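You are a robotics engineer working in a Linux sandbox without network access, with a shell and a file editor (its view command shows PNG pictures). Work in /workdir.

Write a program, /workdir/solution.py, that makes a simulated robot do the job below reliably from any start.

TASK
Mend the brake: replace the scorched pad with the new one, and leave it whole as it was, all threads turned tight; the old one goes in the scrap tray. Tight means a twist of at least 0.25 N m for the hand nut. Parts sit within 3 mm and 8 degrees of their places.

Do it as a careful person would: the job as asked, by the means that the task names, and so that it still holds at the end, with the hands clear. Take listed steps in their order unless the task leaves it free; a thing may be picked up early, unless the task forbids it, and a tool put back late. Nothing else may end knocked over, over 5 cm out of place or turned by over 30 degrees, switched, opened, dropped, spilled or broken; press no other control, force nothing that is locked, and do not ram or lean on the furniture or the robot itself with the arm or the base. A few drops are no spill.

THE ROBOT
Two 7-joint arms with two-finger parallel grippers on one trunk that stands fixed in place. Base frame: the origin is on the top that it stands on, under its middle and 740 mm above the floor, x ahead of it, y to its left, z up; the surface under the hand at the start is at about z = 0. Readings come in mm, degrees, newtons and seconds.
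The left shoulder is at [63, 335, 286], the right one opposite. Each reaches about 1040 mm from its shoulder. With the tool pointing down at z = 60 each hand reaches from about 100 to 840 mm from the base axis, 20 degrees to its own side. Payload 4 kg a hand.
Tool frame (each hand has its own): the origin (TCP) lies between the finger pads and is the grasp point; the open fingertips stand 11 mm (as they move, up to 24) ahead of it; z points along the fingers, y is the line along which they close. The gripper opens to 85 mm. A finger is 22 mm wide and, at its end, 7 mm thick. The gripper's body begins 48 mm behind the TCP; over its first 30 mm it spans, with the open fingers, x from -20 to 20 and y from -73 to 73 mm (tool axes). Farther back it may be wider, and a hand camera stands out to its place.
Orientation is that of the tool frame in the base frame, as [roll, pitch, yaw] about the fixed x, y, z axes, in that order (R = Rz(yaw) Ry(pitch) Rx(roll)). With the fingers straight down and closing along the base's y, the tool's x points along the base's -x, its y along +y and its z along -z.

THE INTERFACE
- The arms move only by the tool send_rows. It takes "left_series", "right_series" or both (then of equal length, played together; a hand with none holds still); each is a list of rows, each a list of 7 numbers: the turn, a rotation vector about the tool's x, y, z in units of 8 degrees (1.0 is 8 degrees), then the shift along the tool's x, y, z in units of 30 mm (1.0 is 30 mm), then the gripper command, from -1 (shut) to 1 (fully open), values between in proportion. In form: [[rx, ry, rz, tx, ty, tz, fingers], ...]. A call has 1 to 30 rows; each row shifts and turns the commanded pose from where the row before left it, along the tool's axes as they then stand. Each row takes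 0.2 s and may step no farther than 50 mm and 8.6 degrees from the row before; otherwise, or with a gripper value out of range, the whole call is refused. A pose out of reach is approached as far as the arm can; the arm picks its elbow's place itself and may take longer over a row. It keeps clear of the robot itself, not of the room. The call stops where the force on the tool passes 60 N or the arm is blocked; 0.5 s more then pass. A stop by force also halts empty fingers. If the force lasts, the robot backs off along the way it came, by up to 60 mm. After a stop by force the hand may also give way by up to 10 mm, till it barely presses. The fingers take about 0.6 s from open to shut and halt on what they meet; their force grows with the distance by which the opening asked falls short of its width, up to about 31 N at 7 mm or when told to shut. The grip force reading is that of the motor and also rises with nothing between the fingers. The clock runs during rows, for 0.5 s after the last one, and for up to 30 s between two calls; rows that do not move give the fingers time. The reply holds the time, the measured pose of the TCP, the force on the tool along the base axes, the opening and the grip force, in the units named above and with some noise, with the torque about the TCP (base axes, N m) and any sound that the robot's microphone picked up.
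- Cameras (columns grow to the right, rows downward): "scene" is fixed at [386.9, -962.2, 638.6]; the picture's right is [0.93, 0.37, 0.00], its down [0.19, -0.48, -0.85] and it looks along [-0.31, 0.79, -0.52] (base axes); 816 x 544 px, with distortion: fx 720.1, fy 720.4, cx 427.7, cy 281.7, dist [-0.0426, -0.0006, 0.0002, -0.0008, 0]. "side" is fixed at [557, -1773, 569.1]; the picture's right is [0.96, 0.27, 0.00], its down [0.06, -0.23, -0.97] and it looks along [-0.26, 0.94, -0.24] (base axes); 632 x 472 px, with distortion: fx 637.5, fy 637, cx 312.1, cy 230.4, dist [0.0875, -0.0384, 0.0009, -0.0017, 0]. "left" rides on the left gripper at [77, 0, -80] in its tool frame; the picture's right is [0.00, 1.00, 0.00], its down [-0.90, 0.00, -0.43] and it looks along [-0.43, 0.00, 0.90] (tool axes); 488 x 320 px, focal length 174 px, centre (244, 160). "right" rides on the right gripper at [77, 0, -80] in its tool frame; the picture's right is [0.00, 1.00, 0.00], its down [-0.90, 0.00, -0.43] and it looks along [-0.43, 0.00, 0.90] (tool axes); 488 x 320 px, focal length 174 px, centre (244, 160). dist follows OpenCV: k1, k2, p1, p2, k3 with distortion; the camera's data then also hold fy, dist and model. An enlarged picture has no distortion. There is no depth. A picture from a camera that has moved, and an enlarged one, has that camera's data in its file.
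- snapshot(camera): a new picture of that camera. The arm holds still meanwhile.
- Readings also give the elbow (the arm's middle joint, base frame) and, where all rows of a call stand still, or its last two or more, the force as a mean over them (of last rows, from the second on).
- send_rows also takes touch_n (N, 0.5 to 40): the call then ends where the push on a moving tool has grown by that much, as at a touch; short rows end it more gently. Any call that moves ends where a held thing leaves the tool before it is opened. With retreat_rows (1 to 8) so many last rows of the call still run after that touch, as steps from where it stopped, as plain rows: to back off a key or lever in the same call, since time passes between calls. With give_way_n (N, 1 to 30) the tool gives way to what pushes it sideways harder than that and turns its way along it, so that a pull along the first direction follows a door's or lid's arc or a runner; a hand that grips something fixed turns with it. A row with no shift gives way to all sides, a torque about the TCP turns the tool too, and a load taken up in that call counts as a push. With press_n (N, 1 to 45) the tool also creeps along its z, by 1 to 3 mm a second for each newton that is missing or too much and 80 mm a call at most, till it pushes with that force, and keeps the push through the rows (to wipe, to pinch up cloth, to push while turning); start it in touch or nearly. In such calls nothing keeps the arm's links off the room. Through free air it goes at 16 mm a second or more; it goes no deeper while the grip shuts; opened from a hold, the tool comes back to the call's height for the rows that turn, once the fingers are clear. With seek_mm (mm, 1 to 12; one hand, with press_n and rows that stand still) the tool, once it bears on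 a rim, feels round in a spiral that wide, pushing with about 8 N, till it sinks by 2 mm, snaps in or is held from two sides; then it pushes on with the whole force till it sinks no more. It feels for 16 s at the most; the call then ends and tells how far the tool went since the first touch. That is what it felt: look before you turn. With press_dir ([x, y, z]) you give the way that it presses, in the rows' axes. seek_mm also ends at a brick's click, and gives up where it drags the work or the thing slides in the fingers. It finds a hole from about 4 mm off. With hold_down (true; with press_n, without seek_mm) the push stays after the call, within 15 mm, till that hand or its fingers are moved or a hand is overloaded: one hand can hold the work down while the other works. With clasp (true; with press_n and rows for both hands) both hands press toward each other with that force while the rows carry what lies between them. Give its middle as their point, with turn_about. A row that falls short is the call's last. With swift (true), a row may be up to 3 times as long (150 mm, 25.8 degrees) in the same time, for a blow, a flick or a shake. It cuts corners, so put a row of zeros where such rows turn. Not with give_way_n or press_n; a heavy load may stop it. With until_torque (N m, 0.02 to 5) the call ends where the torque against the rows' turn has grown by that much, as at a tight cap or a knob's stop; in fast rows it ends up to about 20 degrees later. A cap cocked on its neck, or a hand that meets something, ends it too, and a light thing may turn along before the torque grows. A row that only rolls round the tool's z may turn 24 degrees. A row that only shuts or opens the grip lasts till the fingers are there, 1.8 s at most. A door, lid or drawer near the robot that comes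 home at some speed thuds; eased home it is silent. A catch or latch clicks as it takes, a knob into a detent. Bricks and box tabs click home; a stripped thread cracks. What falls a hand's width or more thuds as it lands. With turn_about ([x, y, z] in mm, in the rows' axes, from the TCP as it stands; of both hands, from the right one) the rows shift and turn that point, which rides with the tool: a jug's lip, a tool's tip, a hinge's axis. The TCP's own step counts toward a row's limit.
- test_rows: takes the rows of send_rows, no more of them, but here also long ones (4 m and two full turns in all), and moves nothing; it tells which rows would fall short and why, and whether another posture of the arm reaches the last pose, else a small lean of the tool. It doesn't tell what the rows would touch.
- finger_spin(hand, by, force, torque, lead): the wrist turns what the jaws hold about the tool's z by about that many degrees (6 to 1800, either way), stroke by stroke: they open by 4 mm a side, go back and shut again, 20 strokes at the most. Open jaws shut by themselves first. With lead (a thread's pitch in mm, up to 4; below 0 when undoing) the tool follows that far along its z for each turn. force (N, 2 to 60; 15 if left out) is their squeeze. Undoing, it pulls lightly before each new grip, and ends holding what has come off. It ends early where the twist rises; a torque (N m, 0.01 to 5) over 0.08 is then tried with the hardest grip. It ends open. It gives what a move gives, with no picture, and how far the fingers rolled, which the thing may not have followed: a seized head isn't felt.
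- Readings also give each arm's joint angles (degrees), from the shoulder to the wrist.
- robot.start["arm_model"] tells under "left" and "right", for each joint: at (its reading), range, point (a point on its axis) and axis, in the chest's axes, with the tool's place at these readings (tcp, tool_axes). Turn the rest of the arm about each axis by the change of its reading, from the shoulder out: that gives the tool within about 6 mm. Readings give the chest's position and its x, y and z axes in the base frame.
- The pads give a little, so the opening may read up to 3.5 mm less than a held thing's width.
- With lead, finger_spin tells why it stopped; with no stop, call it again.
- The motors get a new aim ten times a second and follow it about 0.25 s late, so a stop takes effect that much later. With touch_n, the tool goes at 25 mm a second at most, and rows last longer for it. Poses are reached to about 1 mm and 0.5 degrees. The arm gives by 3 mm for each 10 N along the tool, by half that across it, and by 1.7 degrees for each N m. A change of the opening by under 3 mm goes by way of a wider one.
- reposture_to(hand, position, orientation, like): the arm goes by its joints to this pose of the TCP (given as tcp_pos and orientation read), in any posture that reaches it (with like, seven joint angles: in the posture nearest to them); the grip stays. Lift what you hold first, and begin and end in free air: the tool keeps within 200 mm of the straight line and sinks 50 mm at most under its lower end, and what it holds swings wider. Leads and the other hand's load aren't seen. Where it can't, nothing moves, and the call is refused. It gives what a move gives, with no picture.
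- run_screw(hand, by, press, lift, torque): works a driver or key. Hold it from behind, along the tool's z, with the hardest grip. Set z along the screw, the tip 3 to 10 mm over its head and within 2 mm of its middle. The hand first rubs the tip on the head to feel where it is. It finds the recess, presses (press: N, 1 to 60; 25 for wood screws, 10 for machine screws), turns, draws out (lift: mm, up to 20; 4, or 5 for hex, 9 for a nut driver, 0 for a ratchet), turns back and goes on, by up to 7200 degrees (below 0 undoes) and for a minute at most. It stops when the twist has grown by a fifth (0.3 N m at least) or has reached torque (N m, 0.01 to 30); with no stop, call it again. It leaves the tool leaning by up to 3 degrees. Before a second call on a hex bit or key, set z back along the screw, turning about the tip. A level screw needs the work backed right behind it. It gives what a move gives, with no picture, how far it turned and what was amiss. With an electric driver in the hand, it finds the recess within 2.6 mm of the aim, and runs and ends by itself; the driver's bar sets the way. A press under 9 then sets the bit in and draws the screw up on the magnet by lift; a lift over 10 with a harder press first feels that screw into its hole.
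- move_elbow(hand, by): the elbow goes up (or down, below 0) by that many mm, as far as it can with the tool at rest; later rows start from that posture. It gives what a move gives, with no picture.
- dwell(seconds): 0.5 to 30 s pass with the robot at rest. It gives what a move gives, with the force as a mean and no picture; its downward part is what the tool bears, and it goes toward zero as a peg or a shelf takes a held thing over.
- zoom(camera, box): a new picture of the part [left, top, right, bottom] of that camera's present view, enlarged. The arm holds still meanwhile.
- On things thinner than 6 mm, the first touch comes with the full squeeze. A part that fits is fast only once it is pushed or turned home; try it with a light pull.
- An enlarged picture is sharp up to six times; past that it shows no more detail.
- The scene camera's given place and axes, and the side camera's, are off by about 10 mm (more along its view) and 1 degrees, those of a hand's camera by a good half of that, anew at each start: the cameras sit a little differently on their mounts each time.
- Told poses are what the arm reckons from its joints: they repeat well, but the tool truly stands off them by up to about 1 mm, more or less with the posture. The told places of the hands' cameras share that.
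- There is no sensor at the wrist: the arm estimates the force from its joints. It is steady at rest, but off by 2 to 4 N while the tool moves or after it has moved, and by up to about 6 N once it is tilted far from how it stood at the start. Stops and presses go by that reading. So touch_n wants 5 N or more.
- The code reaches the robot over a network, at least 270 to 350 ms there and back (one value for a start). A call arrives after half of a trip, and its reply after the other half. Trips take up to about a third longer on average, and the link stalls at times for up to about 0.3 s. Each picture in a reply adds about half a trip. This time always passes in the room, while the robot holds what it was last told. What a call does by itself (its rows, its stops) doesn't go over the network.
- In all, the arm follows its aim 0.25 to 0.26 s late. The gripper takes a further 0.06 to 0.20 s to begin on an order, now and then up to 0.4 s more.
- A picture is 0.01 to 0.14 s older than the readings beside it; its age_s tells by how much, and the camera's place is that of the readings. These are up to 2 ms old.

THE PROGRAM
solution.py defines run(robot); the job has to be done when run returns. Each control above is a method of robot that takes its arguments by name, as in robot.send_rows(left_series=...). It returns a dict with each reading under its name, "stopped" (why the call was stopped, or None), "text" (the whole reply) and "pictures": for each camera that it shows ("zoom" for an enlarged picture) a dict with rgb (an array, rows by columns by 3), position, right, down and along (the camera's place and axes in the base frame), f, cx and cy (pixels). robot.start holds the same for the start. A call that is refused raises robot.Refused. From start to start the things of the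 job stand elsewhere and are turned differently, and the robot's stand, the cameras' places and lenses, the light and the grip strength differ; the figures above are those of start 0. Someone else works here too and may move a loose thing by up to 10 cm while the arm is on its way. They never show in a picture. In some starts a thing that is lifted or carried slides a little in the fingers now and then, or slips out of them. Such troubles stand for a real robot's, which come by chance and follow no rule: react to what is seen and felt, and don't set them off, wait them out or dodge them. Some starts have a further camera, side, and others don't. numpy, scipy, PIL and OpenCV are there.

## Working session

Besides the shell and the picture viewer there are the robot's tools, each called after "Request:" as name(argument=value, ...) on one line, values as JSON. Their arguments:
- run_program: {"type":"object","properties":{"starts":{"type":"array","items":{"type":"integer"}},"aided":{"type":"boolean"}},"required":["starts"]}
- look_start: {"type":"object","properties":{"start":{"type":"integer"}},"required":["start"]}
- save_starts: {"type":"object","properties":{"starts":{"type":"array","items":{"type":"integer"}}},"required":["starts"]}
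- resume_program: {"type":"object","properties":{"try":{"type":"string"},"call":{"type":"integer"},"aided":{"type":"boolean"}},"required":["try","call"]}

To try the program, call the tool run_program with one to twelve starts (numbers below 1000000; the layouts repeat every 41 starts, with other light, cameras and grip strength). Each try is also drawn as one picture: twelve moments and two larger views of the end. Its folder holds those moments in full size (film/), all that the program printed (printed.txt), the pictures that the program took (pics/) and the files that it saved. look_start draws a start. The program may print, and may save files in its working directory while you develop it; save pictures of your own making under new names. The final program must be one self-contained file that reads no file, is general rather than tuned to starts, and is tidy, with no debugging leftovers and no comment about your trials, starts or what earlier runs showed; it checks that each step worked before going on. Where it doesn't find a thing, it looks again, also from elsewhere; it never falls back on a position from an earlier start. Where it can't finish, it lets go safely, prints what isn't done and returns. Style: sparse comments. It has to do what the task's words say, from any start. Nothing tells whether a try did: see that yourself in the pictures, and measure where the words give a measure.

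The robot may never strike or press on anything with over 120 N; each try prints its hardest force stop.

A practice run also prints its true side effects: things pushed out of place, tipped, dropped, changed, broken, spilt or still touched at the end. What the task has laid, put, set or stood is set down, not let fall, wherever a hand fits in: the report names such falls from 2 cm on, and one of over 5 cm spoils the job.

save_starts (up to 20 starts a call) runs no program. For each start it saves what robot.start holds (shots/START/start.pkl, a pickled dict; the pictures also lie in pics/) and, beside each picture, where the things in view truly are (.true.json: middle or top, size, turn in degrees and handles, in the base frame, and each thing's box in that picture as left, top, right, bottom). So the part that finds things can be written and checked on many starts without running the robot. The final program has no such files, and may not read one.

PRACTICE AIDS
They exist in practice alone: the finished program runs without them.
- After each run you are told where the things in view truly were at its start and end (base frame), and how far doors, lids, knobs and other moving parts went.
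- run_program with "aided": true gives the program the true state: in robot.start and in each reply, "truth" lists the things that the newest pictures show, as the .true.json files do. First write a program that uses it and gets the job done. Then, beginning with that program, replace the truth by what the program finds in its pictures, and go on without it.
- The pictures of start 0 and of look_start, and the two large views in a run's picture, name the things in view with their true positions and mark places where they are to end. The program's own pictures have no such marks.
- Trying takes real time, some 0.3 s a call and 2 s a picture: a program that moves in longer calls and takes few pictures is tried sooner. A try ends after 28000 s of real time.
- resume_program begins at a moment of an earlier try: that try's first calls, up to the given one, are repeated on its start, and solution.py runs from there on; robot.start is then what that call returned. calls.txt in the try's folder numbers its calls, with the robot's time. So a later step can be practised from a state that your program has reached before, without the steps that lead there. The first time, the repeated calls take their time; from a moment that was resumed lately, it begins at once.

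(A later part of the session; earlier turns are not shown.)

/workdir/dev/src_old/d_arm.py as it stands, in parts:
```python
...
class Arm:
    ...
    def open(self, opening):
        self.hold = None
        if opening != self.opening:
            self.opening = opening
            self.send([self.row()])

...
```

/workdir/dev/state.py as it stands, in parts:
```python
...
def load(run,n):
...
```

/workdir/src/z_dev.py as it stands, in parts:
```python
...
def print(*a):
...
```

```bash
cd /workdir && cat src/f_job.py
```

```text
# ---------------------------------------------------------------- handling

HOVER = 38.0
OVER_SHAFT = 119.0
LEANS = sorted(np.arange(-36.0, 25, 3), key=abs)
TILTS = span(40, 8)


class Handler(Lookout):
    """Picks parts up and sets them down."""

    def __init__(self, robot):
        super().__init__(robot)
        self.seat_grasps = {part: (0.0, [0.0]) for part in (*STACK, OLD_PAD)}       # heading, leans
        self.snags = {}

    def seat_headings(self, part):
        if part in STACK:
            return HEADINGS
        return (bearing(self.room.pocket - self.room.stud) + grid([0, 180], span(4, 4)).sum(1))

    def way_in(self, part, middle):
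        """How far above its place a part has to be brought, and what the fingers rightly come close to."""
        if norm(at(middle) - self.room.stud) < min(part.radius, 20) + 8:
            return max(OVER_SHAFT + part.half - middle[2], 12.0), [part, "shaft"]
        for shoulder in self.room.shoulders:
            if norm(at(middle - shoulder)) < 80:
                return HOVER * (UP + 0.7 * level(bearing(middle - shoulder))), [part]
        in_pocket = self.room.pocket is not None and norm(middle - self.room.pocket) < 3.5
        return HOVER, [part] + ["pads"] * bool(in_pocket)

    def pick(self, arm, part, leans):
        """Takes a part from where it lies; False if this arm cannot get at it."""
        room = self.room
        lie, seated = room.parts[part], room.seated(part)
        headings = self.seat_headings(part) if seated else lie.towards + HEADINGS
        leans = [lean for lean in leans if not seated or abs(lean) <= (0 if part in STACK else 12)]
        goals = grasps(part, [lie.middle], headings, leans, lie.tilt > 30)
        shallow = np.repeat([0.0, 5.0] if lie.tilt > 30 else [0.0], len(goals))
        goals = np.resize(goals, (len(shallow), 5)) + np.outer(shallow, np.eye(5)[2])
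        turn, askew = righting(part, lie, goals[:, 3])
        cost = 3 * abs(goals[:, 4] + turn) + 5 * askew + 20 * shallow
        for heading in self.snags.get(part, ()):
            cost += 80 * (abs(wrap(2 * (goals[:, 3] - heading))) < 50)
        rise, skip = self.way_in(part, lie.middle)
        if not len(goals) or arm.spare(goals, rise, part.opening, [*skip, "arm"]).max() <= 0:
            return False
        self.use(arm, lie.middle)
        goal = arm.approach(goals, cost, rise, part.opening, skip)
        if goal is None:
            arm.other.stand_aside([room.stud, lie.middle])
            goal = arm.approach(goals, cost, rise, part.opening, skip)
        if goal is None:
            return False
        if not seated:
            self.sight(part, lie)
            goal[:3] += room.parts[part].middle - lie.middle
            arm.line(raised(goal, rise))
        self.grip(part, goal, rise)
        if seated:
            self.seat_grasps[part] = goal[3], sorted(leans, key=lambda lean: abs(lean - goal[4]))
        if arm.send(arm.rows_to(raised(goal, rise), 5.0), touch_n=22):
            arm.release(part.opening)
            arm.line(raised(goal, rise))
            raise Trouble(f"the {part.name} did not come up with the hand")
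        return True

    def grip(self, part, goal, rise):
        arm, lie = self.arm, self.room.parts[part]
        if arm.feel_down(goal[2], way=rise if np.ndim(rise) else UP) < 4:
            arm.set_fingers(SHUT)
            if arm.width > 8 if lie.tilt else abs(arm.width - part.width) < 4:
                arm.take_hold(part, lie)
                return
            arm.set_fingers(part.opening)
        self.snags.setdefault(part, []).append(goal[3])
        self.room.lose(part, lie.middle)
        arm.line(raised(goal, rise))
        raise Trouble(f"the fingers did not get hold of the {part.name}")

    def take(self, part):
        """Takes a part with whichever hand gets at it."""
        for arm in (self.main, self.main.other):
            if self.pick(arm, part, LEANS):
                return
        self.room.lose(part, self.room.parts[part].middle)
        raise Trouble(f"the {part.name} is out of reach")

    def fetch(self, arm, part, leans):
        """Gets a part into this hand, by way of a better place if need be."""
        for _ in range(4):
            lie = self.room.parts[part]
            if (part is OLD_PAD or not lie.tilt) and self.pick(arm, part, leans):
                return
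            self.room.shunned.append(lie.middle)
            self.take(part)
            self.set_aside(arm, leans[0])
        raise Trouble(f"the {part.name} cannot be brought within reach")

    def parking(self, part, near, taker, lean):
        """Free spots that the arm in use reaches and where the taker can grip the part again, with their costs."""
        spots, cost = self.room.free_spots(part, near)
        cost = cost + taker.detour(spots)
        order, good = np.argsort(cost), []

        def spare(arm, some, leans):
            goals = grasps(part, spots[some], HEADINGS[::2], leans)
            skip = [part] if arm is self.arm else [part, "arm"]
            return arm.spare(goals, HOVER, part.opening, skip).reshape(len(some), -1).max(1)

        for some in np.array_split(order, len(order) // 60 + 1) if len(order) else ():
            least = spare(taker, some, [lean])
            if self.arm is not taker:
                cost[some] += self.arm.detour(spots[some])
                least = np.minimum(least, spare(self.arm, some, [0.0]))
            good += [(cost[i] + 2 * max(20 - s, 0), i) for i, s in zip(some, least) if s > 5]
            if len(good) > 80:
                break
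        if not good:
            raise Trouble(f"there is no room for the {part.name}")
        cost, index = zip(*sorted(good)[:80])
        return spots[list(index)], np.array(cost)

    def carry(self, middles, cost, rise):
        """Brings the held part over the best of these places, as upright as can be; None if there is no way."""
        hold = self.arm.hold
        goals = hold.poses(middles, HEADINGS, np.clip(hold.lean, -36, 60) + TILTS)
        cost = np.repeat(cost, len(goals) // len(middles)) + 0.2 * hold.part.radius * abs(goals[:, 4] - hold.lean)
        return self.arm.approach(goals, cost, rise)

    def lay_down(self, goal, rise, floor=0.0):
        """Lowers the held part till it rests, lets go and looks at it."""
        arm, hold = self.arm, self.arm.hold
        # a leaning part may right itself in the fingers
        beyond = 14 + hold.part.standoff(goal[4] - hold.lean) - hold.part.half
        early = arm.feel_down(goal[2] - beyond, 7) - beyond
        spot = at(arm.held_middle(), floor + hold.part.half)
        if not 3 - beyond < early < (18 if hold.doubtful else 7):
            hold.doubtful = True
            self.room.shunned.append(spot)
            arm.line(raised(goal, rise))
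            raise Trouble(f"the {hold.part.name} does not come to rest there")
        arm.release(hold.part.opening)
        arm.line(raised(goal, rise))
        if hold.part is NUT and hold.doubtful:      # one view does not tell which way up it is
            self.find(NUT)
        else:
            self.sight(hold.part, Lie(spot), 20)

    def set_aside(self, taker, lean=0.0):
        part = self.arm.hold.part
        for near in (self.room.stud, at(self.arm.held_middle())):
            goal = self.carry(*self.parking(part, near, taker, lean), HOVER)
            if goal is not None:
                self.lay_down(goal, HOVER)
                return
        raise Trouble(f"there is no way to set the {part.name} down")

    def start_afresh(self):
        """Empties the hand and finds what is lost."""
        if self.arm.hold:
            self.set_aside(self.arm)
        elif self.arm.opening == SHUT:
            self.arm.set_fingers(NUT.opening)
        for part in list(self.room.lost):
            self.find(part)

    def let_go(self):
        arm = self.arm
        if arm.hold:
            arm.feel_down(0.0)
            arm.release(arm.hold.part.opening)
        arm.set_fingers(max(arm.opening, NUT.opening))
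        arm.rise(max(LOW - arm.pose()[2], 0.0))


# ---------------------------------------------------------------- the job

TIGHT = 0.6
LOOSE = THREAD_START - 1.2      # a nut above this may be off its thread
PULL = 6.0
TRIES = 10


class Job(Handler):
    # ---- the nut

    @property
    def nut_height(self):
        return self.room.parts[NUT].middle[2]

    def nut_on_stud(self):
        lie = self.room.parts[NUT]
        return not lie.tilt and norm(at(lie.middle) - self.room.stud) < 5

    def nut_poses(self, headings):
        return grasps(NUT, [at(self.room.brake, self.nut_height)], headings, [0.0])

    def swing(self):
        """The headings between which the hand can turn the nut."""
        headings = bearing(self.room.stud - self.main.shoulder) + span(150, 5)
        spare = self.main.spare(grasps(NUT, [self.room.seat(NUT)], headings, [0.0]), 45, NUT.opening, [NUT, "shaft"])
        for count in range(31, 8, -2):
            worst = np.lib.stride_tricks.sliding_window_view(spare, count).min(1)
            merit = np.minimum(worst, 25) - 0.1 * abs(np.arange(len(worst)) - len(worst) / 2)
            if worst.max() > (8 if count > 19 else 2):
                first = np.where(worst > 2, merit, -99).argmax()
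                return headings[first], headings[first + count - 1]
        raise Trouble("there is no room to turn the nut")

    def angle_to(self, heading):
        """How far the hand has to turn to get to this heading, the way that its wrist can."""
        out = bearing(self.room.stud - self.main.shoulder)
        return wrap(heading - out) - wrap(self.main.pose(self.main.aim)[3] - out)

    def reach_nut(self, first, last):
        arm = self.main
        self.use(arm)
        goals = self.nut_poses(np.linspace(first, last, 10))
        goal = arm.go(goals, abs(goals[:, 3] - first), 45, NUT.opening, [NUT, "shaft"])
        if arm.feel_down(goal[2]) > 4:
            arm.line(raised(goal, 45))
            self.room.lose(NUT, self.room.parts[NUT].middle)
            raise Trouble("the fingers do not get round the hand nut")

    def return_stroke(self, heading):
        arm = self.main
        arm.opening = NUT.opening
        rows = [arm.row()] + arm.rows_to(self.nut_poses([arm.pose(arm.aim)[3]])[0])
        arm.send(rows + arm.rows_round(self.angle_to(heading), 0.0))
        arm.mend_drift()

    def stroke(self, heading, push=0.0, **options):
        """Grips the nut and turns it to the heading; gives how far it turned and how the call ended."""
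        arm, angle = self.main, self.angle_to(heading)
        arm.opening = SHUT
        rows = [arm.row()] + [arm.row(shift=(0, 0, push))] * bool(push) + arm.rows_round(angle, PITCH * angle / 360)
        ended = arm.send(rows, **options)
        if abs(arm.width - NUT.width) > 4:
            raise Trouble("the fingers are not round the hand nut")
        return angle - self.angle_to(heading), ended

    def nut_turned(self, angle):
        self.room.parts[NUT] = Lie(at(self.room.brake, min(self.nut_height + PITCH * angle / 360, THREAD_START)))

    def nut_lifts_off(self):
        """Pulls lightly. A nut that follows is taken up off the stud."""
        arm, height = self.main, self.main.pose()[2]
        arm.send([arm.row(shift=(0, 0, arm.aim[1][2] - height - PULL))] + [arm.row()] * 3)
        if arm.pose()[2] - height < 0.55 * PULL:
            return False
        arm.take_hold(NUT, Lie(arm.pose()[:3] + (THREAD_START - height) * UP))
        arm.rise(OVER_SHAFT + NUT.half - THREAD_START - PULL)
        return True

    def unscrew(self):
        low, high = self.swing()
        self.reach_nut(low, high)
        left_to_turn = 360 * (max(THREAD_START - self.nut_height, 0) / PITCH + 3)
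        while left_to_turn > 0:
            self.return_stroke(low)
            angle, ended = self.stroke(high)
            if angle < 20:
                raise Trouble("the hand cannot turn the nut")
            left_to_turn -= angle
            self.nut_turned(angle)
            if ended:
                high = low + angle - 8
            if self.nut_height > LOOSE and self.nut_lifts_off():
                return
        raise Trouble("the nut does not come off")

    def start_thread(self, low, high):
        arm = self.main
        if self.nut_on_stud():
            self.reach_nut(high, low + 30)
        else:
            self.fetch(arm, NUT, [0.0])
            headings = np.linspace(low + 30, high, 8)
            self.lower_onto(NUT, at(self.room.brake, THREAD_START), headings, high - headings, 5)
            arm.hold, self.room.parts[NUT] = None, Lie(at(self.room.brake, THREAD_START))
        angle, _ = self.stroke(low, push=4.0)
        if self.nut_lifts_off():
            arm.hold.doubtful = True
            raise Trouble("the nut has not caught the thread")
        self.nut_turned(angle)

    def screw_down(self, low, high):
        arm = self.main
        if self.nut_on_stud() and self.nut_height < LOOSE:
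            self.reach_nut(high, low)
        else:
            self.start_thread(low, high)
        stalls = 0
        while self.nut_height > NUT.seat - 2:
            self.return_stroke(high)
            angle, ended = self.stroke(low, until_torque=0.4)
            self.nut_turned(angle)
            if ended and self.nut_height < NUT.seat + 2.5:
                break
            stalls += bool(ended)
            if ended == "short":
                low = high + min(angle + 8, -30)
            if stalls > 3:
                arm.set_fingers(NUT.opening)
                self.unscrew()
                raise Trouble("the nut binds before it is home")

    def tighten(self):
        arm, (low, high) = self.main, self.swing()
        self.screw_down(low, high)
        for _ in range(16):
            self.return_stroke((low + high) / 2)
            arm.readings.update(self.robot.finger_spin(hand=arm.name, by=60, force=40, torque=TIGHT, lead=PITCH))
            arm.aim, arm.opening = arm.tool(), max(arm.width, NUT.width + 8)
            if "rose to the torque" in (arm.readings["stopped"] or ""):
                break
        else:
            raise Trouble("the nut does not get tight")
        arm.rise(45)
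        self.sight(NUT, Lie(self.room.seat(NUT)))
        if not self.room.seated(NUT):
            raise Trouble("the nut is tight but not home")

    # ---- the other parts

    def make_room(self):
        spots, _ = self.parking(PLATE, self.room.stud, self.main, 0.0)
        self.room.reserved[PLATE] = spots[0]

    def find_new_pad(self):
        if NEW_PAD not in self.room.parts:
            self.room.lose(NEW_PAD, self.room.stud)
            self.find(NEW_PAD)

    def take_off(self, part):
        if not self.room.on_brake(part):
            return
        if part is NUT and self.nut_on_stud():
            self.unscrew()
        else:
            self.take(part)
        self.set_aside(self.main)
        self.room.reserved.pop(part, None)

    def over_tray(self):
        """Brings the held part over the tray, wherever that now stands; None if this arm has no way there."""
        room, rise = self.room, HOVER + TRAY_RIM
        for _ in range(3):
            tray = room.tray
            spots = in_base(grid(span(24, 12), span(12, 12), [TRAY_FLOOR + OLD_PAD.half]), tray)
            crowded = room.gap(spots, ["tray"]) < OLD_PAD.radius + 2
            goal = self.carry(spots, 0.6 * norm(spots - spots.mean(0)) + 500 * crowded, rise)
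            if goal is None:
                return None
            self.views = [self.of_bench(self.arm.look())]
            self.find_tray()
            self.views, self.viewpoints = [], []
            still_over = norm(raised(goal, rise)[:3] - self.arm.pose()[:3]) < 12
            if still_over and norm(at(room.tray - tray)) < 12 and abs(wrap(2 * (room.tray[2] - tray[2]))) < 20:
                return goal
        raise Trouble("the scrap tray does not stay put")

    def scrap(self):
        for arm in (self.main, self.main.other):
            if self.room.in_tray(OLD_PAD):
                return
            self.fetch(arm, OLD_PAD, LEANS)
            goal = self.over_tray()
            if goal is None:
                self.set_aside(arm.other)
            else:
                self.lay_down(goal, HOVER + TRAY_RIM, TRAY_FLOOR)
        if not self.room.in_tray(OLD_PAD):
            raise Trouble("the scorched pad is not in the tray")

    def lower_onto(self, part, middle, headings, cost, slack):
        """Brings the held part down to its place, feeling for the way in; gives the pose above it."""
        arm = self.main
        rise, skip = self.way_in(part, middle)
        goal = arm.go(arm.hold.poses([middle], headings, [arm.hold.lean]), cost, rise, skip=skip)
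        early = arm.feel_down(goal[2] - 6, 9) - 6
        if early > slack / 4:
            arm.seek(5 if part is NEW_PAD else 7)
            early = arm.feel_down(goal[2] - 6, 9) - 6
        if early > slack:
            arm.rise(rise - early)
            raise Trouble(f"the {part.name} does not go into its place")
        return raised(goal, rise)

    def put_in(self, part):
        arm, room = self.main, self.room
        if room.seated(part):
            return
        heading, leans = self.seat_grasps[OLD_PAD if part is NEW_PAD else part]
        self.fetch(arm, part, leans[:1])
        headings = self.seat_headings(part)
        try:
            hover = self.lower_onto(part, room.seat(part), headings, 0.3 * abs(wrap(headings - heading)), 7)
        except NoWay:
            leans.append(leans.pop(0))
            raise
        home = arm.held_middle()[2] < part.seat + 3
        arm.release(part.opening)
        arm.rise(hover[2] - arm.pose()[2])
        if part is NEW_PAD:
            self.overlook(room.pocket, NEAR)
        if home:
            self.sight(part, Lie(room.seat(part)))
        else:
            self.find(part)
        if not room.seated(part):
            raise Trouble(f"the {part.name} does not sit in its place")

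    def check_tray(self):
        lie = self.room.parts[OLD_PAD]
        if self.overlook(lie.middle, LOW):
            self.tray_in([self.of_bench(self.arm.look())])
            self.sight(OLD_PAD, lie)
        self.scrap()

    def steps(self):
        return ([("find the brake", self.survey), ("find the scrap tray", self.find_tray),
                 ("find the new pad", self.find_new_pad), ("find room for the parts", self.make_room),
                 ("centre on the nut", self.centre_on_nut)]
                + [(f"take off the {part.name}", self.take_off, part) for part in STACK[::-1]]
                + [("pick out the scorched pad", self.find_scorched_pad), ("put it in the scrap tray", self.scrap)]
                + [(f"put in the {part.name}", self.put_in, part) for part in (NEW_PAD, *STACK[:-1])]
                + [("screw the hand nut tight", self.tighten), ("check the scrap tray", self.check_tray),
                   ("move the hand clear", self.let_go)])

    def achieve(self, step, *args):
        """Tries a step till it has worked; tells whether it has."""
        for _ in range(TRIES):
            try:
                self.start_afresh()
                step(*args)
                self.just_found, self.viewpoints = set(), []
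                return True
            except Exception as trouble:
                print(f"Setback: {trouble}.")
        return False


def run(robot):
    job = Job(robot)
    steps = job.steps()
    while steps and job.achieve(*steps[0][1:]):
        del steps[0]
    if not steps:
        print("The brake is mended.")
        return
    print("Not done:", "; ".join(name for name, *_ in steps))
    try:
        job.let_go()
    except (Trouble, robot.Refused) as trouble:
        print(f"The hand is not clear: {trouble}.")
```

```bash
cd /workdir && cat src/c_room.py; grep -n "def to_shoulder" -A14 src/*.py; grep -n "def hand_balls" -A22 src/*.py; grep -n "def along_links" -A12 src/*.py; grep -n "def highest_elbow" -A14 src/*.py
```

```text
# ---------------------------------------------------------------- the room

def joined(a, b):
    """Distance to what two solids share, from the distances to each."""
    return np.hypot(np.maximum(a, 0), np.maximum(b, 0)) + np.minimum(np.maximum(a, b), 0)


def to_post(points, xy, radius, top):
    return joined(norm(points[..., :2] - xy[:2]) - radius, points[..., 2] - top)


def to_rectangle(points, place, half):
    beyond = abs(in_thing(points, place)[..., :2]) - half
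    return joined(beyond[..., 0], beyond[..., 1])


def to_block(points, place, half, top):
    return joined(to_rectangle(points, place, half), points[..., 2] - top)


def to_rod(points, a, b, radius):
    t = np.clip(((points - a) * (b - a)).sum(-1) / ((b - a) ** 2).sum(-1), 0, 1)
    return norm(points - a - t[..., None] * (b - a)) - radius


def to_barrel(points, lie, radius, bottom, top):
    own = (points - lie.middle) @ lie.axes
    return joined(norm(own[..., :2]) - radius, np.maximum(bottom - own[..., 2], own[..., 2] - top))


def to_leaflet(points, place):
    x, y, z = np.moveaxis(in_thing(points, place), -1, 0)
    slopes = [((s * y - LEAFLET_FOOT) * LEAFLET_TOP + z * run) / np.hypot(LEAFLET_TOP, run)
              for s, run in ((-1, LEAFLET_FOOT + LEAFLET_RIDGE), (1, LEAFLET_FOOT - LEAFLET_RIDGE))]
    return joined(abs(x) - LEAFLET_HALF, np.max(slopes + [z - LEAFLET_TOP], 0))


def to_mast(points):
    return np.min([to_post(points, np.zeros(2), 45, 90), to_block(points, np.array([-22.0, 0, 0]), (93, 28), 110),
                   to_rod(points, *MAST_ROD, 18)], 0)


def to_shoulder(points, shoulder):
    return np.minimum(to_rod(points, at(shoulder, 40), shoulder, 47), norm(points - shoulder) - 60)


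def along_links(shoulder, elbow, wrist):
    return np.stack([shoulder + t * (elbow - shoulder) for t in (0.4, 0.6, 0.8, 1.0)]
                    + [elbow + t * (wrist - elbow) for t in (0.25, 0.5, 0.75)], 1)


def highest_elbow(shoulder, wrist):
    reach = norm(wrist - shoulder)[..., None]
    ahead = (wrist - shoulder) / reach
    along = (UPPER_ARM ** 2 - FOREARM ** 2 + reach ** 2) / (2 * reach)
    above = UP - ahead[..., 2:] * ahead
    above /= norm(above)[..., None]
    return shoulder + along * ahead + np.sqrt(np.maximum(UPPER_ARM ** 2 - along ** 2, 0)) * above


SIDES = np.array([0.0, 90.0, 180.0, 270.0])


class Room:
    """What is known to be on the bench. The brake, the leaflet and the tray stand at [x, y, yaw]."""

    def __init__(self):
        self.shoulders = []
        self.brake = self.leaflet = self.tray = None
        self.reach = None       # of the bench from the brake, to its four sides
        self.pocket = None      # the middle of the pad that is to be replaced
        self.sound_pads = None
        self.parts = {}
        self.lost = {}          # where each missing part was last known to be
        self.reserved = {}      # spots that are kept for a part
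        self.shunned = []       # spots that have given trouble

    @property
    def stud(self):
        return at(self.brake)

    def seat(self, part):
        return at(self.brake, part.seat) if part in STACK else self.pocket

    def seated(self, part):
        lie, seat = self.parts[part], self.seat(part)
        slack = [7, 7, 3.5] if part in STACK else 3.5
        return seat is not None and not lie.tilt and norm((lie.middle - seat) / slack) < 1

    def on_brake(self, part):
        return norm(at(self.parts[part].middle) - self.stud) < DISC[0] + part.radius

    def in_tray(self, part):
        middle = self.parts[part].middle
        return to_rectangle(middle, self.tray, TRAY_HALF) < -8 and middle[2] < TRAY_RIM

    def lose(self, part, middle):
        self.parts.pop(part, None)
        self.lost[part] = middle

    def put(self, part, lie):
        self.lost.pop(part, None)
        alone = min(self.gap(lie.middle, [part]), self.to_robot(lie.middle)) > np.hypot(part.radius, part.half) + 4
        if alone:       # there is nothing for it to lean on
            lie = Lie(lie.middle, 90.0 * round(lie.tilt / 90), lie.towards)
        self.parts[part] = lie
        resting = part.standoff(lie.tilt) + TRAY_FLOOR * self.in_tray(part)
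        if self.seated(part):
            self.parts[part] = Lie(self.seat(part))
        elif alone or lie.middle[2] < resting + 7 and to_rectangle(lie.middle, self.brake, BASE_HALF) > part.radius:
            self.parts[part] = Lie(at(lie.middle, resting), lie.tilt, lie.towards)

    def could_rest(self, part, middles):
        """Whether the part would be on something, and not inside it."""
        gap = self.gap(middles, ["shaft"] * bool(part.bore))
        borne = np.minimum(self.gap(middles), middles[..., 2] - 2) < min(np.hypot(part.radius, part.half), 25) + 2
        return borne & (gap > part.half - 6.5) & (self.to_robot(middles) > 5)

    def admits(self, part, lie):
        """Whether the part can lie like this, give or take the error of a picture."""
        sunk = -self.gap(0.8 * body_of(part).points @ lie.axes.T + lie.middle, ["shaft", "leaflet"]).min()
        return sunk < 6.5 and self.could_rest(part, lie.middle + square(2, 2, span(2, 2))).any()

    def to_robot(self, points):
        return np.min([to_mast(points)] + [to_shoulder(points, shoulder) for shoulder in self.shoulders], 0)

    def solids(self, points):
        """For each thing: what it is, its top, and how far the points are from it, less a margin."""
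        yield "leaflet", LEAFLET_TOP, to_leaflet(points, self.leaflet) - 6 - 0.045 * np.minimum(points[..., 2], 250)
        yield "brake", BASE_TOP, to_block(points, self.brake, BASE_HALF, BASE_TOP + 2) - 2
        yield "brake", DISC[2], to_post(points, self.brake, DISC[0], DISC[2]) - 2
        for radius, _, top in SHAFT:
            yield "shaft", top, to_post(points, self.brake, radius, top) - 3
        if self.sound_pads is None:
            yield "pads", PAD_TOP, to_post(points, self.brake, PLATE.radius, PAD_TOP) - 2
        else:
            for pad in self.sound_pads:
                yield "pads", PAD_TOP, to_post(points, pad, NEW_PAD.radius, PAD_TOP) - 2
        if self.tray is not None:
            wall = abs(to_rectangle(points, self.tray, TRAY_HALF) + 3) - 3
            yield "tray", TRAY_RIM, joined(wall, points[..., 2] - TRAY_RIM) - 3
        for part, lie in self.parts.items():
            for radius, bottom, top in part.barrels:
                summit = lie.middle[2] + (part.standoff(lie.tilt) if lie.tilt else top)
                yield part, summit, to_barrel(points, lie, radius, bottom, top) - 2.5

    def gap(self, points, skip=(), floor=0.0):
        """How far the points are from the things that rise above `floor`."""
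        if self.brake is None:
            return points[..., 2] - LEAFLET_TOP - 10
        return np.min([np.where(top > floor, gap, np.inf) for thing, top, gap in self.solids(points)
                       if thing not in skip], 0)

    def before_wall(self, points):
        """The wall runs along the back of the bench, behind the leaflet and both shoulders."""
        if self.brake is None:
            return points[..., 0] + 300
        limit = max(self.reach[1], in_thing(np.array(self.shoulders), self.brake)[:, 1].max() + 75)
        return limit - in_thing(points, self.brake)[..., 1]

    def footprints(self):
        """Points that must be on the bench, since something stands there."""
        feet = [circle(45, 0, 8) + at(xy) for xy in [(0, 0), *self.shoulders]]
        feet += [in_base(LEAFLET_SOLID, self.leaflet), in_base(rectangle(BASE_HALF, 0), self.brake)]
        return np.vstack(feet)

    def free_spots(self, part, near):
        """Middles for a part on the open bench, with the cost of each."""
        spots = square(450, 10, [3.0]) + self.stud
        inside = (self.reach - (spots - self.stud) @ level(self.brake[2] + SIDES).T).min(1) - part.radius
        gaps = [self.gap(spots), self.to_robot(spots + 50 * UP) - 8, to_rectangle(spots, self.tray, TRAY_HALF) - 4]
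        gaps += [to_post(spots, xy, owner.radius, np.inf) for owner, xy in self.reserved.items() if owner is not part]
        gap = np.min(gaps, 0) - part.radius
        cost = 0.3 * norm(spots - near) + 2.5 * np.maximum(32 - gap, 0) + 0.8 * np.maximum(80 - inside, 0)
        cost += sum(50 * (to_rod(at(shoulder), self.stud, spots, 110) < 0) for shoulder in self.shoulders)
        cost += sum(400 * (norm((spots - spot)[:, :2]) < part.radius + 25) for spot in self.shunned)
        spots[:, 2] = part.half
        good = (inside > 0) & (gap > 5)
        return spots[good], cost[good]
src/c_room.py:45:def to_shoulder(points, shoulder):
src/c_room.py-46-    return np.minimum(to_rod(points, at(shoulder, 40), shoulder, 47), norm(points - shoulder) - 60)
src/c_room.py-47-
src/c_room.py-48-
src/c_room.py-49-def along_links(shoulder, elbow, wrist):
src/c_room.py-50-    return np.stack([shoulder + t * (elbow - shoulder) for t in (0.4, 0.6, 0.8, 1.0)]
src/c_room.py-51-                    + [elbow + t * (wrist - elbow) for t in (0.25, 0.5, 0.75)], 1)
src/c_room.py-52-
src/c_room.py-53-
src/c_room.py-54-def highest_elbow(shoulder, wrist):
src/c_room.py-55-    reach = norm(wrist - shoulder)[..., None]
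src/c_room.py-56-    ahead = (wrist - shoulder) / reach
src/c_room.py-57-    along = (UPPER_ARM ** 2 - FOREARM ** 2 + reach ** 2) / (2 * reach)
src/c_room.py-58-    above = UP - ahead[..., 2:] * ahead
src/c_room.py-59-    above /= norm(above)[..., None]
src/a_model.py:211:def hand_balls(opening):
src/a_model.py-212-    """[x, y, z, radius] of balls that fill the wrist, the cameras and the gripper, in the tool frame."""
src/a_model.py-213-    tip, y = tip_ahead(opening), opening / 2
src/a_model.py-214-    balls = [(0, 0, z, 39) for z in range(-105, -270, -32)]
src/a_model.py-215-    balls += [(0, 0, -WRIST, 55), (0, 0, -66, 20), (82, 0, -92, 19), (85, 0, -112, 19), (55, 0, -100, 14),
src/a_model.py-216-              (-44, 0, -92, 13), (-44, 0, -114, 13), (58, 0, -152, 22)]
src/a_model.py-217-    for s in (-1, 1):
src/a_model.py-218-        balls += [(58, s * 28, -152, 22), (0, s * 25, -64, 21), (0, s * (40 + 0.14 * opening), -62, 21),
src/a_model.py-219-                  (0, s * (y + 12), tip - 48, 17), (0, s * (y + 7), tip - 29, 11)]
src/a_model.py-220-        for side in (-1, 1):
src/a_model.py-221-            balls += [(4 * side, s * (y + 7), tip - 16, 7.5), (6 * side, s * (y + 3.5), tip - 5, 5)]
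src/a_model.py-222-    return np.array(balls, float)
src/c_room.py:49:def along_links(shoulder, elbow, wrist):
src/c_room.py-50-    return np.stack([shoulder + t * (elbow - shoulder) for t in (0.4, 0.6, 0.8, 1.0)]
src/c_room.py-51-                    + [elbow + t * (wrist - elbow) for t in (0.25, 0.5, 0.75)], 1)
src/c_room.py-52-
src/c_room.py-53-
src/c_room.py-54-def highest_elbow(shoulder, wrist):
src/c_room.py-55-    reach = norm(wrist - shoulder)[..., None]
src/c_room.py-56-    ahead = (wrist - shoulder) / reach
src/c_room.py-57-    along = (UPPER_ARM ** 2 - FOREARM ** 2 + reach ** 2) / (2 * reach)
src/c_room.py-58-    above = UP - ahead[..., 2:] * ahead
src/c_room.py-59-    above /= norm(above)[..., None]
src/c_room.py-60-    return shoulder + along * ahead + np.sqrt(np.maximum(UPPER_ARM ** 2 - along ** 2, 0)) * above
src/c_room.py-61-
src/c_room.py:54:def highest_elbow(shoulder, wrist):
src/c_room.py-55-    reach = norm(wrist - shoulder)[..., None]
src/c_room.py-56-    ahead = (wrist - shoulder) / reach
src/c_room.py-57-    along = (UPPER_ARM ** 2 - FOREARM ** 2 + reach ** 2) / (2 * reach)
src/c_room.py-58-    above = UP - ahead[..., 2:] * ahead
src/c_room.py-59-    above /= norm(above)[..., None]
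src/c_room.py-60-    return shoulder + along * ahead + np.sqrt(np.maximum(UPPER_ARM ** 2 - along ** 2, 0)) * above
src/c_room.py-61-
src/c_room.py-62-
src/c_room.py-63-SIDES = np.array([0.0, 90.0, 180.0, 270.0])
src/c_room.py-64-
src/c_room.py-65-
src/c_room.py-66-class Room:
src/c_room.py-67-    """What is known to be on the bench. The brake, the leaflet and the tray stand at [x, y, yaw]."""
src/c_room.py-68-
```

```bash
cd /workdir && ls runs 2>/dev/null | tail -3; cat dev/L; D=$(ls -d */043_start352 2>/dev/null); echo $D; ls $D | head -30; sed -n '104p;118p;161p;208p;215,216p' $D/calls.txt | cut -c1-300; cat src/z_dev.py | head -80
```

```text
043_start354
043_start356
043_start367
#!/bin/bash
# L run from to
awk -v a=$2 -v b=$3 '{n=substr($1,2)+0} n>=a && n<=b' /workdir/runs/$1/log.txt | sed -e 's/the commanded pose.*//; s/ q3 [-0-9.]* q6 [-0-9.]*//; s/ q3 [-0-9.]*//; s/the force on the tool changed.*/touch/; s/  */ /g; s/ Tz [-0-9.]*//' | cut -c1-${4:-170}
runs/043_start352
calls.txt
film
film.png
log.txt
moves.pkl
pics
printed.txt
rec.pkl
solution.py
state_129.pkl
state_174.pkl
state_219.pkl
state_306.pkl
state_382.pkl
104 259.7 s send_rows
118 273.9 s send_rows
161 308.1 s send_rows
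208 342.0 s send_rows
215 345.3 s test_rows
216 353.0 s send_rows


# ======== development only
import traceback as _tb, pickle as _pickle, time as _time
np.set_printoptions(precision=1, suppress=True, linewidth=220)
_S = {"clock": 0, "n": 0, "truth": {}, "job": None, "met": [], "rec": [], "faults": []}
_FAULTS = __FAULTS__


def _fmt(a):
    if isinstance(a, Lie):
        return "%s tilt %.0f/%.0f" % (a.middle, a.tilt, a.towards)
    return "%.2f" % a if isinstance(a, (float, np.floating)) else a.name if isinstance(a, Part) else str(a)


def note(*a):
    _print("[%d %.0f]" % (_S["n"], _S["clock"]), *map(_fmt, a), file=_log, flush=True)


_print, _log = print, open("log.txt", "w")


def print(*a):
    note("PRINT", *a)
    _print("[%d]" % _S["n"], *[str(x)[-300:] for x in a])
    j = _S["job"]
    if j:
        names = lambda d: {p.name: (vars(v) if isinstance(v, Lie) else v) for p, v in d.items()}
        room = dict(vars(j.room), parts=names(j.room.parts), lost=names(j.room.lost), reserved=names(j.room.reserved))
        _pickle.dump(dict(room=room, readings={k: v for k, v in j.arm.readings.items() if k != "pictures"}, main=j.main.name, arm=j.arm.name, grasps=names(j.seat_grasps),
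                          arms=[(a.opening, a.hold and dict(vars(a.hold), part=a.hold.part.name)) for a in j.arms]), open("state_%d.pkl" % _S["n"], "wb"))
    e = __import__("sys").exc_info()[1]
    if e is not None and not isinstance(e, Trouble):
        note("TRACE", _tb.format_exc())


def _true(part):
    t = _S["truth"].get(part.name)
    return t and (t["centre"], t["tilt"], t["yaw"])


def _wrap(owner, name, after=None, before=None):
    f = owner[name] if isinstance(owner, dict) else getattr(owner, name)

    def g(*a, **k):
        if before:
            before(*a, **k)
        r = f(*a, **k)
        if after:
            after(r, *a, **k)
        return r
    if isinstance(owner, dict):
        owner[name] = g
    else:
        setattr(owner, name, g)


def _mets():
    m, _S["met"] = _S["met"], []
    return "met " + " ".join("%.2f" % v for v in m[:8])


def _keep(kind, views, part, arg, r):
    _S["rec"].append(dict(kind=kind, n=_S["n"], part=part.name, truth=_S["truth"].get(part.name), arg=arg, got=r and vars(r),
                          views=[dict(n=v._n, eye=v.eye, axes=v.axes, grey=v.grey, free=np.packbits(v.free > 0)) for v in views]))


_G = globals()
_wrap(View, "__init__", lambda r, v, p: setattr(v, "_n", p.get("_n", 0)))
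_wrap(_G, "fit", lambda r, *a: _S["met"].append(r[2]) if len(a) > 5 and len(a[5]) > 3 else None)
_wrap(_G, "evidence", lambda r, *a: _S["met"].extend(r))
_wrap(_G, "measure_shifted", lambda r, v, p, lie, half, *a: (note("shifted", p, lie.middle, half, "->", r, _mets(), "true", _true(p)),
                                                         _keep("shifted", [v], p, (vars(lie), half), r)), lambda *a: _mets())
_wrap(_G, "measure_tumbled", lambda r, v, p, m: (note("tumbled", p, len(m), "->", len(r), *r[:2], _mets(), "true", _true(p)),
                                                 _keep("tumbled", v, p, m.astype(np.float16), r and r[0])), lambda *a: _mets())
_wrap(_G, "align", lambda r, *a: note("align", *r))
_wrap(_G, "vote", lambda r, v, *a, **k: note("vote", len(v), [p[:2] for p in r]))
_wrap(HandCamera, "calibrate", lambda r, c, *a: note("mount", c.eye - HAND_CAMERA, _mets()), lambda *a: _mets())
_wrap(Lookout, "place_brake", lambda r, j, *a: note("room", j.room.brake, "leaflet", j.room.leaflet, "reach", j.room.reach))
_wrap(Lookout, "centre_on_nut", lambda r, j: note("centred", j.room.brake, j.main.camera.eye - HAND_CAMERA, _true(NUT)))
```

```bash
cd /workdir && cat src/e_look.py
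```

```text
# ---------------------------------------------------------------- looking

HIGH, LOW, NEAR = 300.0, 190.0, 165.0


class Lookout:
    """Finds the things and keeps the room up to date."""

    def __init__(self, robot):
        self.robot, self.room = robot, Room()
        readings = dict(robot.start)
        left, right = self.arms = [Arm(robot, readings, self.room, name) for name in ("left", "right")]
        left.other, right.other = right, left
        self.main = self.arm = left
        self.views = []         # wide ones, of the search in hand
        self.viewpoints = []
        self.just_found = set()

    def use(self, arm, *places):
        if arm is not self.arm:
            self.arm.stand_aside([self.room.stud, *places])
            self.arm = arm

    def fixed_views(self):
        names = [name for name in ("scene", "side") if name in self.robot.start["pictures"]]
        return [View(self.robot.snapshot(camera=name)["pictures"][name]) for name in names]

    def of_bench(self, view):
        for solid in (in_base(LEAFLET_SOLID, self.room.leaflet), *MAST_SOLIDS):
            view.hide(solid)
        return view

    def overlook(self, target, height):
        """Brings a hand's camera over a place, to see it from a new side; tells whether it could."""
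        for arm in (self.arm, self.arm.other)[:1 if self.arm.hold else 2]:
            goals, cost = self.lookouts(arm, target, height)
            if not (arm.spare(goals, 0, arm.opening, ["arm"]) > 0).any():
                continue
            self.use(arm, target)
            if arm.approach(goals, cost) is not None:
                axes, tcp = arm.tool()
                self.viewpoints.append((target, tcp + axes @ HAND_CAMERA))
                return True
        return False

    def lookouts(self, arm, target, height):
        """Tool poses from which the hand's camera sees a place, and their costs."""
        goals = grid(span(280, 40) + target[0], span(280, 40) + target[1], [height, height + 60], HEADINGS[::2], [0.0])
        axes = tool_axes(goals[:, 3], goals[:, 4])
        ray = goals[:, :3] + axes @ HAND_CAMERA - target
        right, down, along = np.einsum("ni,nij->jn", -ray, axes @ HAND_CAMERA_AXES)
        framed = (abs(right) < 0.7 * along) & (-0.6 * along < down) & (down < -0.05 * along)
        goals, ray = goals[framed], ray[framed]
        line = target + np.linspace(0.1, 0.9, 12)[:, None] * ray[:, None]
        blocked = np.min([self.room.to_robot(line), self.room.gap(line, ["shaft", *STACK[1:]]) + 12], (0, 2)) < 12
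        cost = 1.5 * abs(angle_between(ray, UP) - 18) + 200 * blocked
        cost += 0.3 * goals[:, 2] + 0.05 * norm(goals[:, :3] - arm.pose()[:3])
        for seen, eye in self.viewpoints:
            if norm(seen - target) < 40:
                cost += 4 * np.maximum(38 - angle_between(ray, eye - target), 0)
        return goals, cost

    def widen_search(self, place):
        """Adds a view of the bench round a place, from a new side."""
        self.overlook(at(place, 20), HIGH)
        self.views = self.views[-8:] + [self.of_bench(self.arm.look())]

    # ---- the brake, the leaflet, the bench and the tray

    def survey(self):
        pictures = self.robot.start["pictures"]
        self.views = [View(pictures[name]) for name in ("scene", "side") if name in pictures]
        for arm in self.arms:
            arm.camera.calibrate(pictures[arm.name], arm.width)
            self.views.append(arm.camera.view(pictures[arm.name], arm.width))
        homes, tried = [arm.pose() for arm in self.arms], []

        def untried(spots):
            return np.prod([norm(spots - spot) > 70 for spot in tried], 0)

        for x, turn in ((250, 0), (330, 70), (200, -70), (330, 140), (200, -140)):
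            for arm, (_, y, _, heading, _) in zip(self.arms, homes):
                goals = grid(span(40, 40), span(40, 40), [0], span(20, 20), [0])
                goals += [x, np.clip(y, -500, 500), 380, heading + turn, 0]
                arm.approach(goals, norm(goals - goals.mean(0)))
                arm.calibrate()
            self.views += [arm.look() for arm in self.arms] + self.fixed_views()
            for near in vote(self.views, brake_look, untried):
                if self.place_brake(near):
                    return
                tried.append(near)
        raise Trouble("the brake is not in sight")

    def look_round(self, spot):
        arm, views = self.main, []
        out = bearing(spot - arm.shoulder)
        for twist in np.sign(arm.polar(arm.pose())[3]) * np.array([115, 0, -115]):
            back, across, turn = grid(np.arange(0.0, 220, 40), span(80, 40), span(30, 10)).T
            tcp = at(spot, HIGH + 5) - back[:, None] * level(out) + across[:, None] * level(out + 90)
            cost = 0.3 * np.hypot(back, across) + abs(turn)
            if arm.approach(np.c_[tcp, out + twist + turn, 0 * turn], cost) is not None:
                views.append(arm.look())
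        return views

    def place_brake(self, near):
        room = self.room
        self.main = self.arm = max(self.arms, key=lambda arm: norm(at(arm.shoulder) - near))
        self.main.other.stand_aside([near])
        close = self.look_round(near)
        self.views += close + self.fixed_views()
        results = [align(view, WHOLE_BRAKE, near, 45, 5, np.arange(0.0, 90, 7.5)) for view in close]
        brake, met = max(results, key=lambda result: result[1], default=(None, 0))
        if met < 0.5:
            return False
        room.leaflet, met = find_leaflet(self.views, brake)
        if met < 0.5:
            self.views += self.look_round(at(brake + room.leaflet) / 2)
            room.leaflet, _ = find_leaflet(self.views, brake)
        brake[2] += 90 * np.round(wrap(room.leaflet[2] - brake[2]) / 90)
        room.brake = brake
        self.views = [self.of_bench(view) for view in self.views]
        by_hand = [view for view in self.views if not view.fixed]
        room.reach = np.array([bench_reach(by_hand, brake, side, room.footprints()) for side in SIDES])
        room.parts = {part: Lie(room.seat(part)) for part in STACK}
        return True

    def tray_in(self, views):
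        """Looks for the tray in these views; tells whether it is there."""
        nears = vote(views, tray_look, count=2) + ([] if self.room.tray is None else [at(self.room.tray)])
        results = [measure_tray(view, near) for near in nears for view in views
                   if not view.fixed and view.share("red", near + patch(30, 20)) > 0.4]
        tray, merit = max(results, key=lambda result: result[1], default=(None, 0))
        if merit > 0.3:
            self.room.tray = tray
        return merit > 0.3

    def find_tray(self):
        for _ in range(4):
            if self.views and self.tray_in(self.views):
                return
            self.views += [self.of_bench(view) for view in self.fixed_views()]
            self.widen_search((vote(self.views, tray_look) or [self.room.stud])[0])
        raise Trouble("the scrap tray is not in sight")

    def centre_on_nut(self):
        """Sights the nut from two sides, which tells the stud's place from the error in the camera's."""
        arm, room, rows, places = self.main, self.room, [], []
        goals = raised(grasps(NUT, [room.seat(NUT)], HEADINGS, [0.0]), 45)
        for side in (90, -90):
            arm.go(goals, abs(wrap(HEADINGS - bearing(room.stud - arm.shoulder) - side)), opening=NUT.opening)
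            seen = measure_shifted(arm.look(room.seat(NUT)), NUT, room.parts[NUT], 10)
            if seen is None:
                raise Trouble("the hand nut is not in sight")
            rows.append(np.c_[np.eye(2), arm.tool()[0][:2, :2]])
            places.append(seen.middle[:2])
        solved = np.linalg.lstsq(np.vstack(rows + [0.2 * np.eye(4)[2:]]), np.r_[(*places, [0, 0])], rcond=None)[0]
        room.brake[:2] = solved[:2]
        arm.camera.eye = arm.camera.eye - at(solved[2:])
        room.parts.update({part: Lie(room.seat(part)) for part in STACK})

    def find_scorched_pad(self):
        arm, room = self.main, self.room
        self.use(arm)
        self.overlook(at(room.brake, PAD_TOP), NEAR)
        view = arm.look(at(room.brake, 35), 90)
        place, met = align(view, OPEN_BRAKE, room.stud, 2, 2, np.arange(0.0, 60, 3))
        pads = in_base(POCKETS, at(room.brake, place[2]))
        sound = view.share("orange", pads[:, None] + patch(9, NEW_PAD.half))
        if met < 0.4 or np.sort(sound)[1] - sound.min() < 0.3:
            raise Trouble("no scorched pad stands out")
        room.pocket, room.sound_pads = pads[sound.argmin()], np.delete(pads, sound.argmin(), 0)
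        room.parts[OLD_PAD] = Lie(room.pocket)

    # ---- the loose parts

    def find(self, part):
        """Searches for a lost part: where its colour shows, where it last was, and on the brake."""
        room, last, tried = self.room, at(self.room.lost[part]), []

        def likely(spots):
            high = spots + 15 * UP
            vacant = (room.gap(high, ["tray"]) > 0) & (room.to_robot(high) > 0)
            visits = sum(norm(spots - seen * [1, 1, 0]) < 35 for seen, _ in self.viewpoints)
            return vacant * np.exp(-norm(spots - last) / 300) * 0.7 ** visits

        if self.viewpoints:
            self.views += [self.of_bench(view) for view in self.fixed_views()]
        self.widen_search(last)
        for near in vote(self.views, part_look(part), likely, 2) + [last, room.stud]:
            if any(norm(near - spot) < 25 for spot in tried):
                continue
            tried.append(near)
            lie = self.examine(part, near)
            if lie:
                room.put(part, lie)
                self.just_found.add(part)
                self.views, self.viewpoints = [], []
                return
        raise Trouble(f"the {part.name} is not to be found")

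    def examine(self, part, near):
        """The lie of a part that rests on anything near this place, from two sides; None if it is not there."""
        target, views = at(near, 30), []
        for _ in range(2):
            if not self.overlook(target, LOW):
                return None
            views.append(self.arm.look(target, 90 + part.radius))
        middles = square(60, 4, np.arange(part.half, 125, 4)) + near
        lies = measure_tumbled(views, part, middles[self.room.could_rest(part, middles)])
        return next((lie for lie in lies if self.room.admits(part, lie)), None)

    def sight(self, part, lie, half=12.0):
        """Measures a part from close above. It is lost if it is not within `half` of this lie."""
        seen = measure_shifted(self.arm.look(lie.middle), part, lie, half)
        trusted = part in self.just_found
        self.just_found.discard(part)
        if not seen and not trusted:
            self.room.lose(part, lie.middle)
            raise Trouble(f"the {part.name} is not where it should be")
        self.room.put(part, seen or lie)
```

```bash
cd /workdir && sed -n 80,200p src/z_dev.py; cat dev/state.py; python3 - <<'E'
import pickle
for n in (129,174,219):
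    s=pickle.load(open(f'runs/043_start352/state_{n}.pkl','rb'))
    r=s['readings']
    print(n, r['left_tcp_pos'], r['left_elbow'], r['left_joint angles'], r['right_joint angles'], r['right_elbow'])
m=pickle.load(open('runs/043_start352/moves.pkl','rb'))
print(type(m), len(m)); print(m[0] if isinstance(m,list) else None)
E
```

```text
_wrap(Lookout, "centre_on_nut", lambda r, j: note("centred", j.room.brake, j.main.camera.eye - HAND_CAMERA, _true(NUT)))
_wrap(Job, "achieve", None, lambda j, s, *a: note("STEP", s.__name__, *a))
_wrap(Job, "__init__", lambda r, j, robot: _S.update(job=j))
_wrap(Arm, "feel_down", lambda r, a, h, *f, **k: note("felt", h, r, a.hold and a.hold.part, a.hold and a.held_middle()))
_wrap(Arm, "take_hold", lambda r, a, p, lie: (note("HOLD", a.name, p, a.hold.offset, a.hold.lean, a.width), _S.update(holds=_S.get("holds", []) + [p.name], rows=0)))
_wrap(Arm, "swung_out", lambda r, a, p: r and note("   SWUNG", len(r), "of", len(p), r[0]))
_wrap(Arm, "lose_hold", None, lambda a: note("DROP", a.hold.part, a.held_middle()))


def _elbow(r, h):
    j = _S["job"]
    if not j or j.room.brake is None:
        return ""
    a = [a for a in j.arms if a.name == h][0]
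    e = np.array(r[h + "_elbow"])
    w = np.array(r[h + "_tcp_pos"]) - WRIST * Rotation.from_euler("xyz", r[h + "_orientation"], degrees=True).as_matrix()[:, 2]
    pts = np.vstack([np.linspace(a.shoulder, e, 10)[3:], np.linspace(e, w, 8)])
    gap = to_leaflet(pts, j.room.leaflet).min() - 48, j.room.before_wall(e) - 48, to_mast(pts).min() - 48
    return "EL %.0f %.0f %.0f" % gap if min(gap) < 60 else ""


class _Spy:
    def __init__(self, robot):
        self._r, self.start, self.Refused = robot, robot.start, robot.Refused
        key = tuple(np.round(robot.start["right_tcp_pos"][:2]).astype(int))
        _S["faults"] = [list(f) for k, fs in _FAULTS.items() if norm(np.subtract(k, key)) < 2.5 for f in fs]

    def _fault(self, kw):
        """(part, n-th hold, rows into the carry, lean): opens the fingers for a moment."""
        job = _S["job"]
        hold = job and job.arm.hold
        if not hold or len(kw) > 1:
            return kw
        (side, rows), = kw.items()
        for f in _S["faults"]:
            if f[0] == hold.part.name and _S["holds"].count(f[0]) == f[1] and _S["rows"] + len(rows) > f[2]:
                _S["faults"].remove(f)
                k = max(f[2] - _S["rows"], 0)
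                note("INJECT", f)
                tip = [[0, np.sign(f[3]), 0, 0, 0, 0, -1]] * int(abs(f[3]) / 8)
                back = [[0, -np.sign(f[3]), 0, 0, 0, 0, -1]] * len(tip)
                loose = [[0, 0, 0, 0, 0, 0, (hold.part.width + 7) / 42.5 - 1]] + [[0] * 6 + [(hold.part.width + 7) / 42.5 - 1]] * 3
                for part in (rows[:k], tip, loose, [r[:6] + loose[0][6:] for r in back]):
                    if part:
                        self._r.send_rows(**{side: part})
                        _S["n"] += 1
                return {side: [[0, 0, 0, 0, 0, 0, -1]]}
        _S["rows"] += len(rows)
        return kw

    def __getattr__(self, name):
        def call(**kw):
            if name == "send_rows":
                kw = self._fault(kw)
            before = _S["job"] and dict(_S["job"].arm.readings)
            aims = _S["job"] and {a.name: a.aim for a in _S["job"].arms}
            r = getattr(self._r, name)(**kw)
            if before and name in ("send_rows", "move_elbow"):
                h = kw.get("hand") or ("left" if "left_series" in kw else "right")
                _S.setdefault("moves", []).append(dict(n=_S["n"] + 1, name=name, hand=h, kw=kw, aim=aims[h], q0=before[h + "_joint angles"], q1=r[h + "_joint angles"],
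                                                       e1=r[h + "_elbow"], p1=r[h + "_tcp_pos"], stopped=r["stopped"], short="out of reach" in r["text"], dt=r["clock"] - before["clock"]))
            _S["n"] += 1
            _S["clock"] = r.get("clock", _S["clock"])
            for p in r.get("pictures", {}).values():
                p["_n"] = _S["n"]
            for t in r.get("truth", []):
                if "centre" in t:
                    old = _S["truth"].get(t["name"])
                    if old and t["name"] != "pad" and norm(np.subtract(old["centre"], t["centre"])) > 8 and max(old["foot_top_z"][0], t["foot_top_z"][0]) < 2:
                        note("MOVED", t["name"], old["centre"], t["centre"], "last seen", old["n"])
                    t["n"] = _S["n"]
                    _S["truth"][t["name"]] = t
            if name == "test_rows":
                if "fall short" in r["text"]:
                    note("   test:", r["text"][:170])
            elif name not in ("zoom", "snapshot"):
                h = kw.get("hand") or ("left" if "left_series" in kw else "right")
                extra = [l[:150] for l in r["text"].split("\n") if not l.startswith(("left_", "right_", "chest", "clock")) and "joints allow" not in l]
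                opts = {k: v for k, v in kw.items() if not k.endswith("series") and k not in ("hand", "press_dir")}
                note("  ", name[:4], h[0], len(kw.get(h + "_series", [])), opts or "", r[h + "_tcp_pos"], np.array(r[h + "_orientation"]), "F", r[h + "_contact_force"],
                     "Tz", r[h + "_torque"][2], "w", r[h + "_gripper_width"], "q3", r[h + "_joint angles"][2], "q6", r[h + "_joint angles"][5], _elbow(r, h), extra or "")
            return r
        return call


_run = run


def run(robot):
    try:
        _run(_Spy(robot))
    except Exception:
        print(_tb.format_exc())
    _pickle.dump(_S["rec"], open("rec.pkl", "wb"))
    _pickle.dump((robot.start["arm_model"], robot.start["chest position"], _S.get("moves")), open("moves.pkl", "wb"))
from rec import *
class Fake:
    Refused=KeyError
    def __init__(s,st): s.start=st
def load(run,n):
    S=pickle.load(open(f'/workdir/runs/{run}/state_{n}.pkl','rb'))
    j=Job(Fake(start(int(run.split('start')[1])%41)))
    R=S['room']; vars(j.room).update(R)
    j.room.parts={PARTS[k]:Lie(**v) for k,v in R['parts'].items()}; j.room.lost={PARTS[k]:v for k,v in R['lost'].items()}
    j.room.reserved = {PARTS[k]: v for k, v in R.get("reserved", {}).items()}
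    j.arm.readings.update(S['readings']); j.seat_grasps={PARTS[k]:v for k,v in S['grasps'].items()}
    for a,(o,h) in zip(j.arms,S['arms']):
        a.opening=o; a.aim=a.tool(); a.hold=h and Hold(**dict(h,part=PARTS[h['part']]))
        if a.name==S['main']: j.main=a
        if a.name==S['arm']: j.arm=a
    return j
129 [187.0, -329.2, 145.2] [169.9, -17.9, 496.1] [73.3, 60.3, -19.7, 39.4, 17.3, 82.1, -11.1] [-93.3, 24.8, 26.5, 77.0, -10.8, 80.7, -130.4] [44.0, -508.1, 667.0]
174 [186.9, -329.2, 148.2] [169.9, -17.0, 497.0] [73.3, 60.2, -19.7, 39.1, 17.3, 82.5, -11.0] [-93.3, 24.8, 26.5, 77.0, -10.8, 80.7, -130.4] [44.0, -508.1, 667.0]
219 [281.5, -152.5, 301.1] [335.8, 153.1, 548.9] [34.6, 52.1, -82.9, 64.2, 53.3, 100.0, -34.8] [-93.3, 24.8, 26.5, 77.1, -10.8, 80.7, -130.4] [44.0, -508.1, 667.0]
<class 'tuple'> 3
None
```

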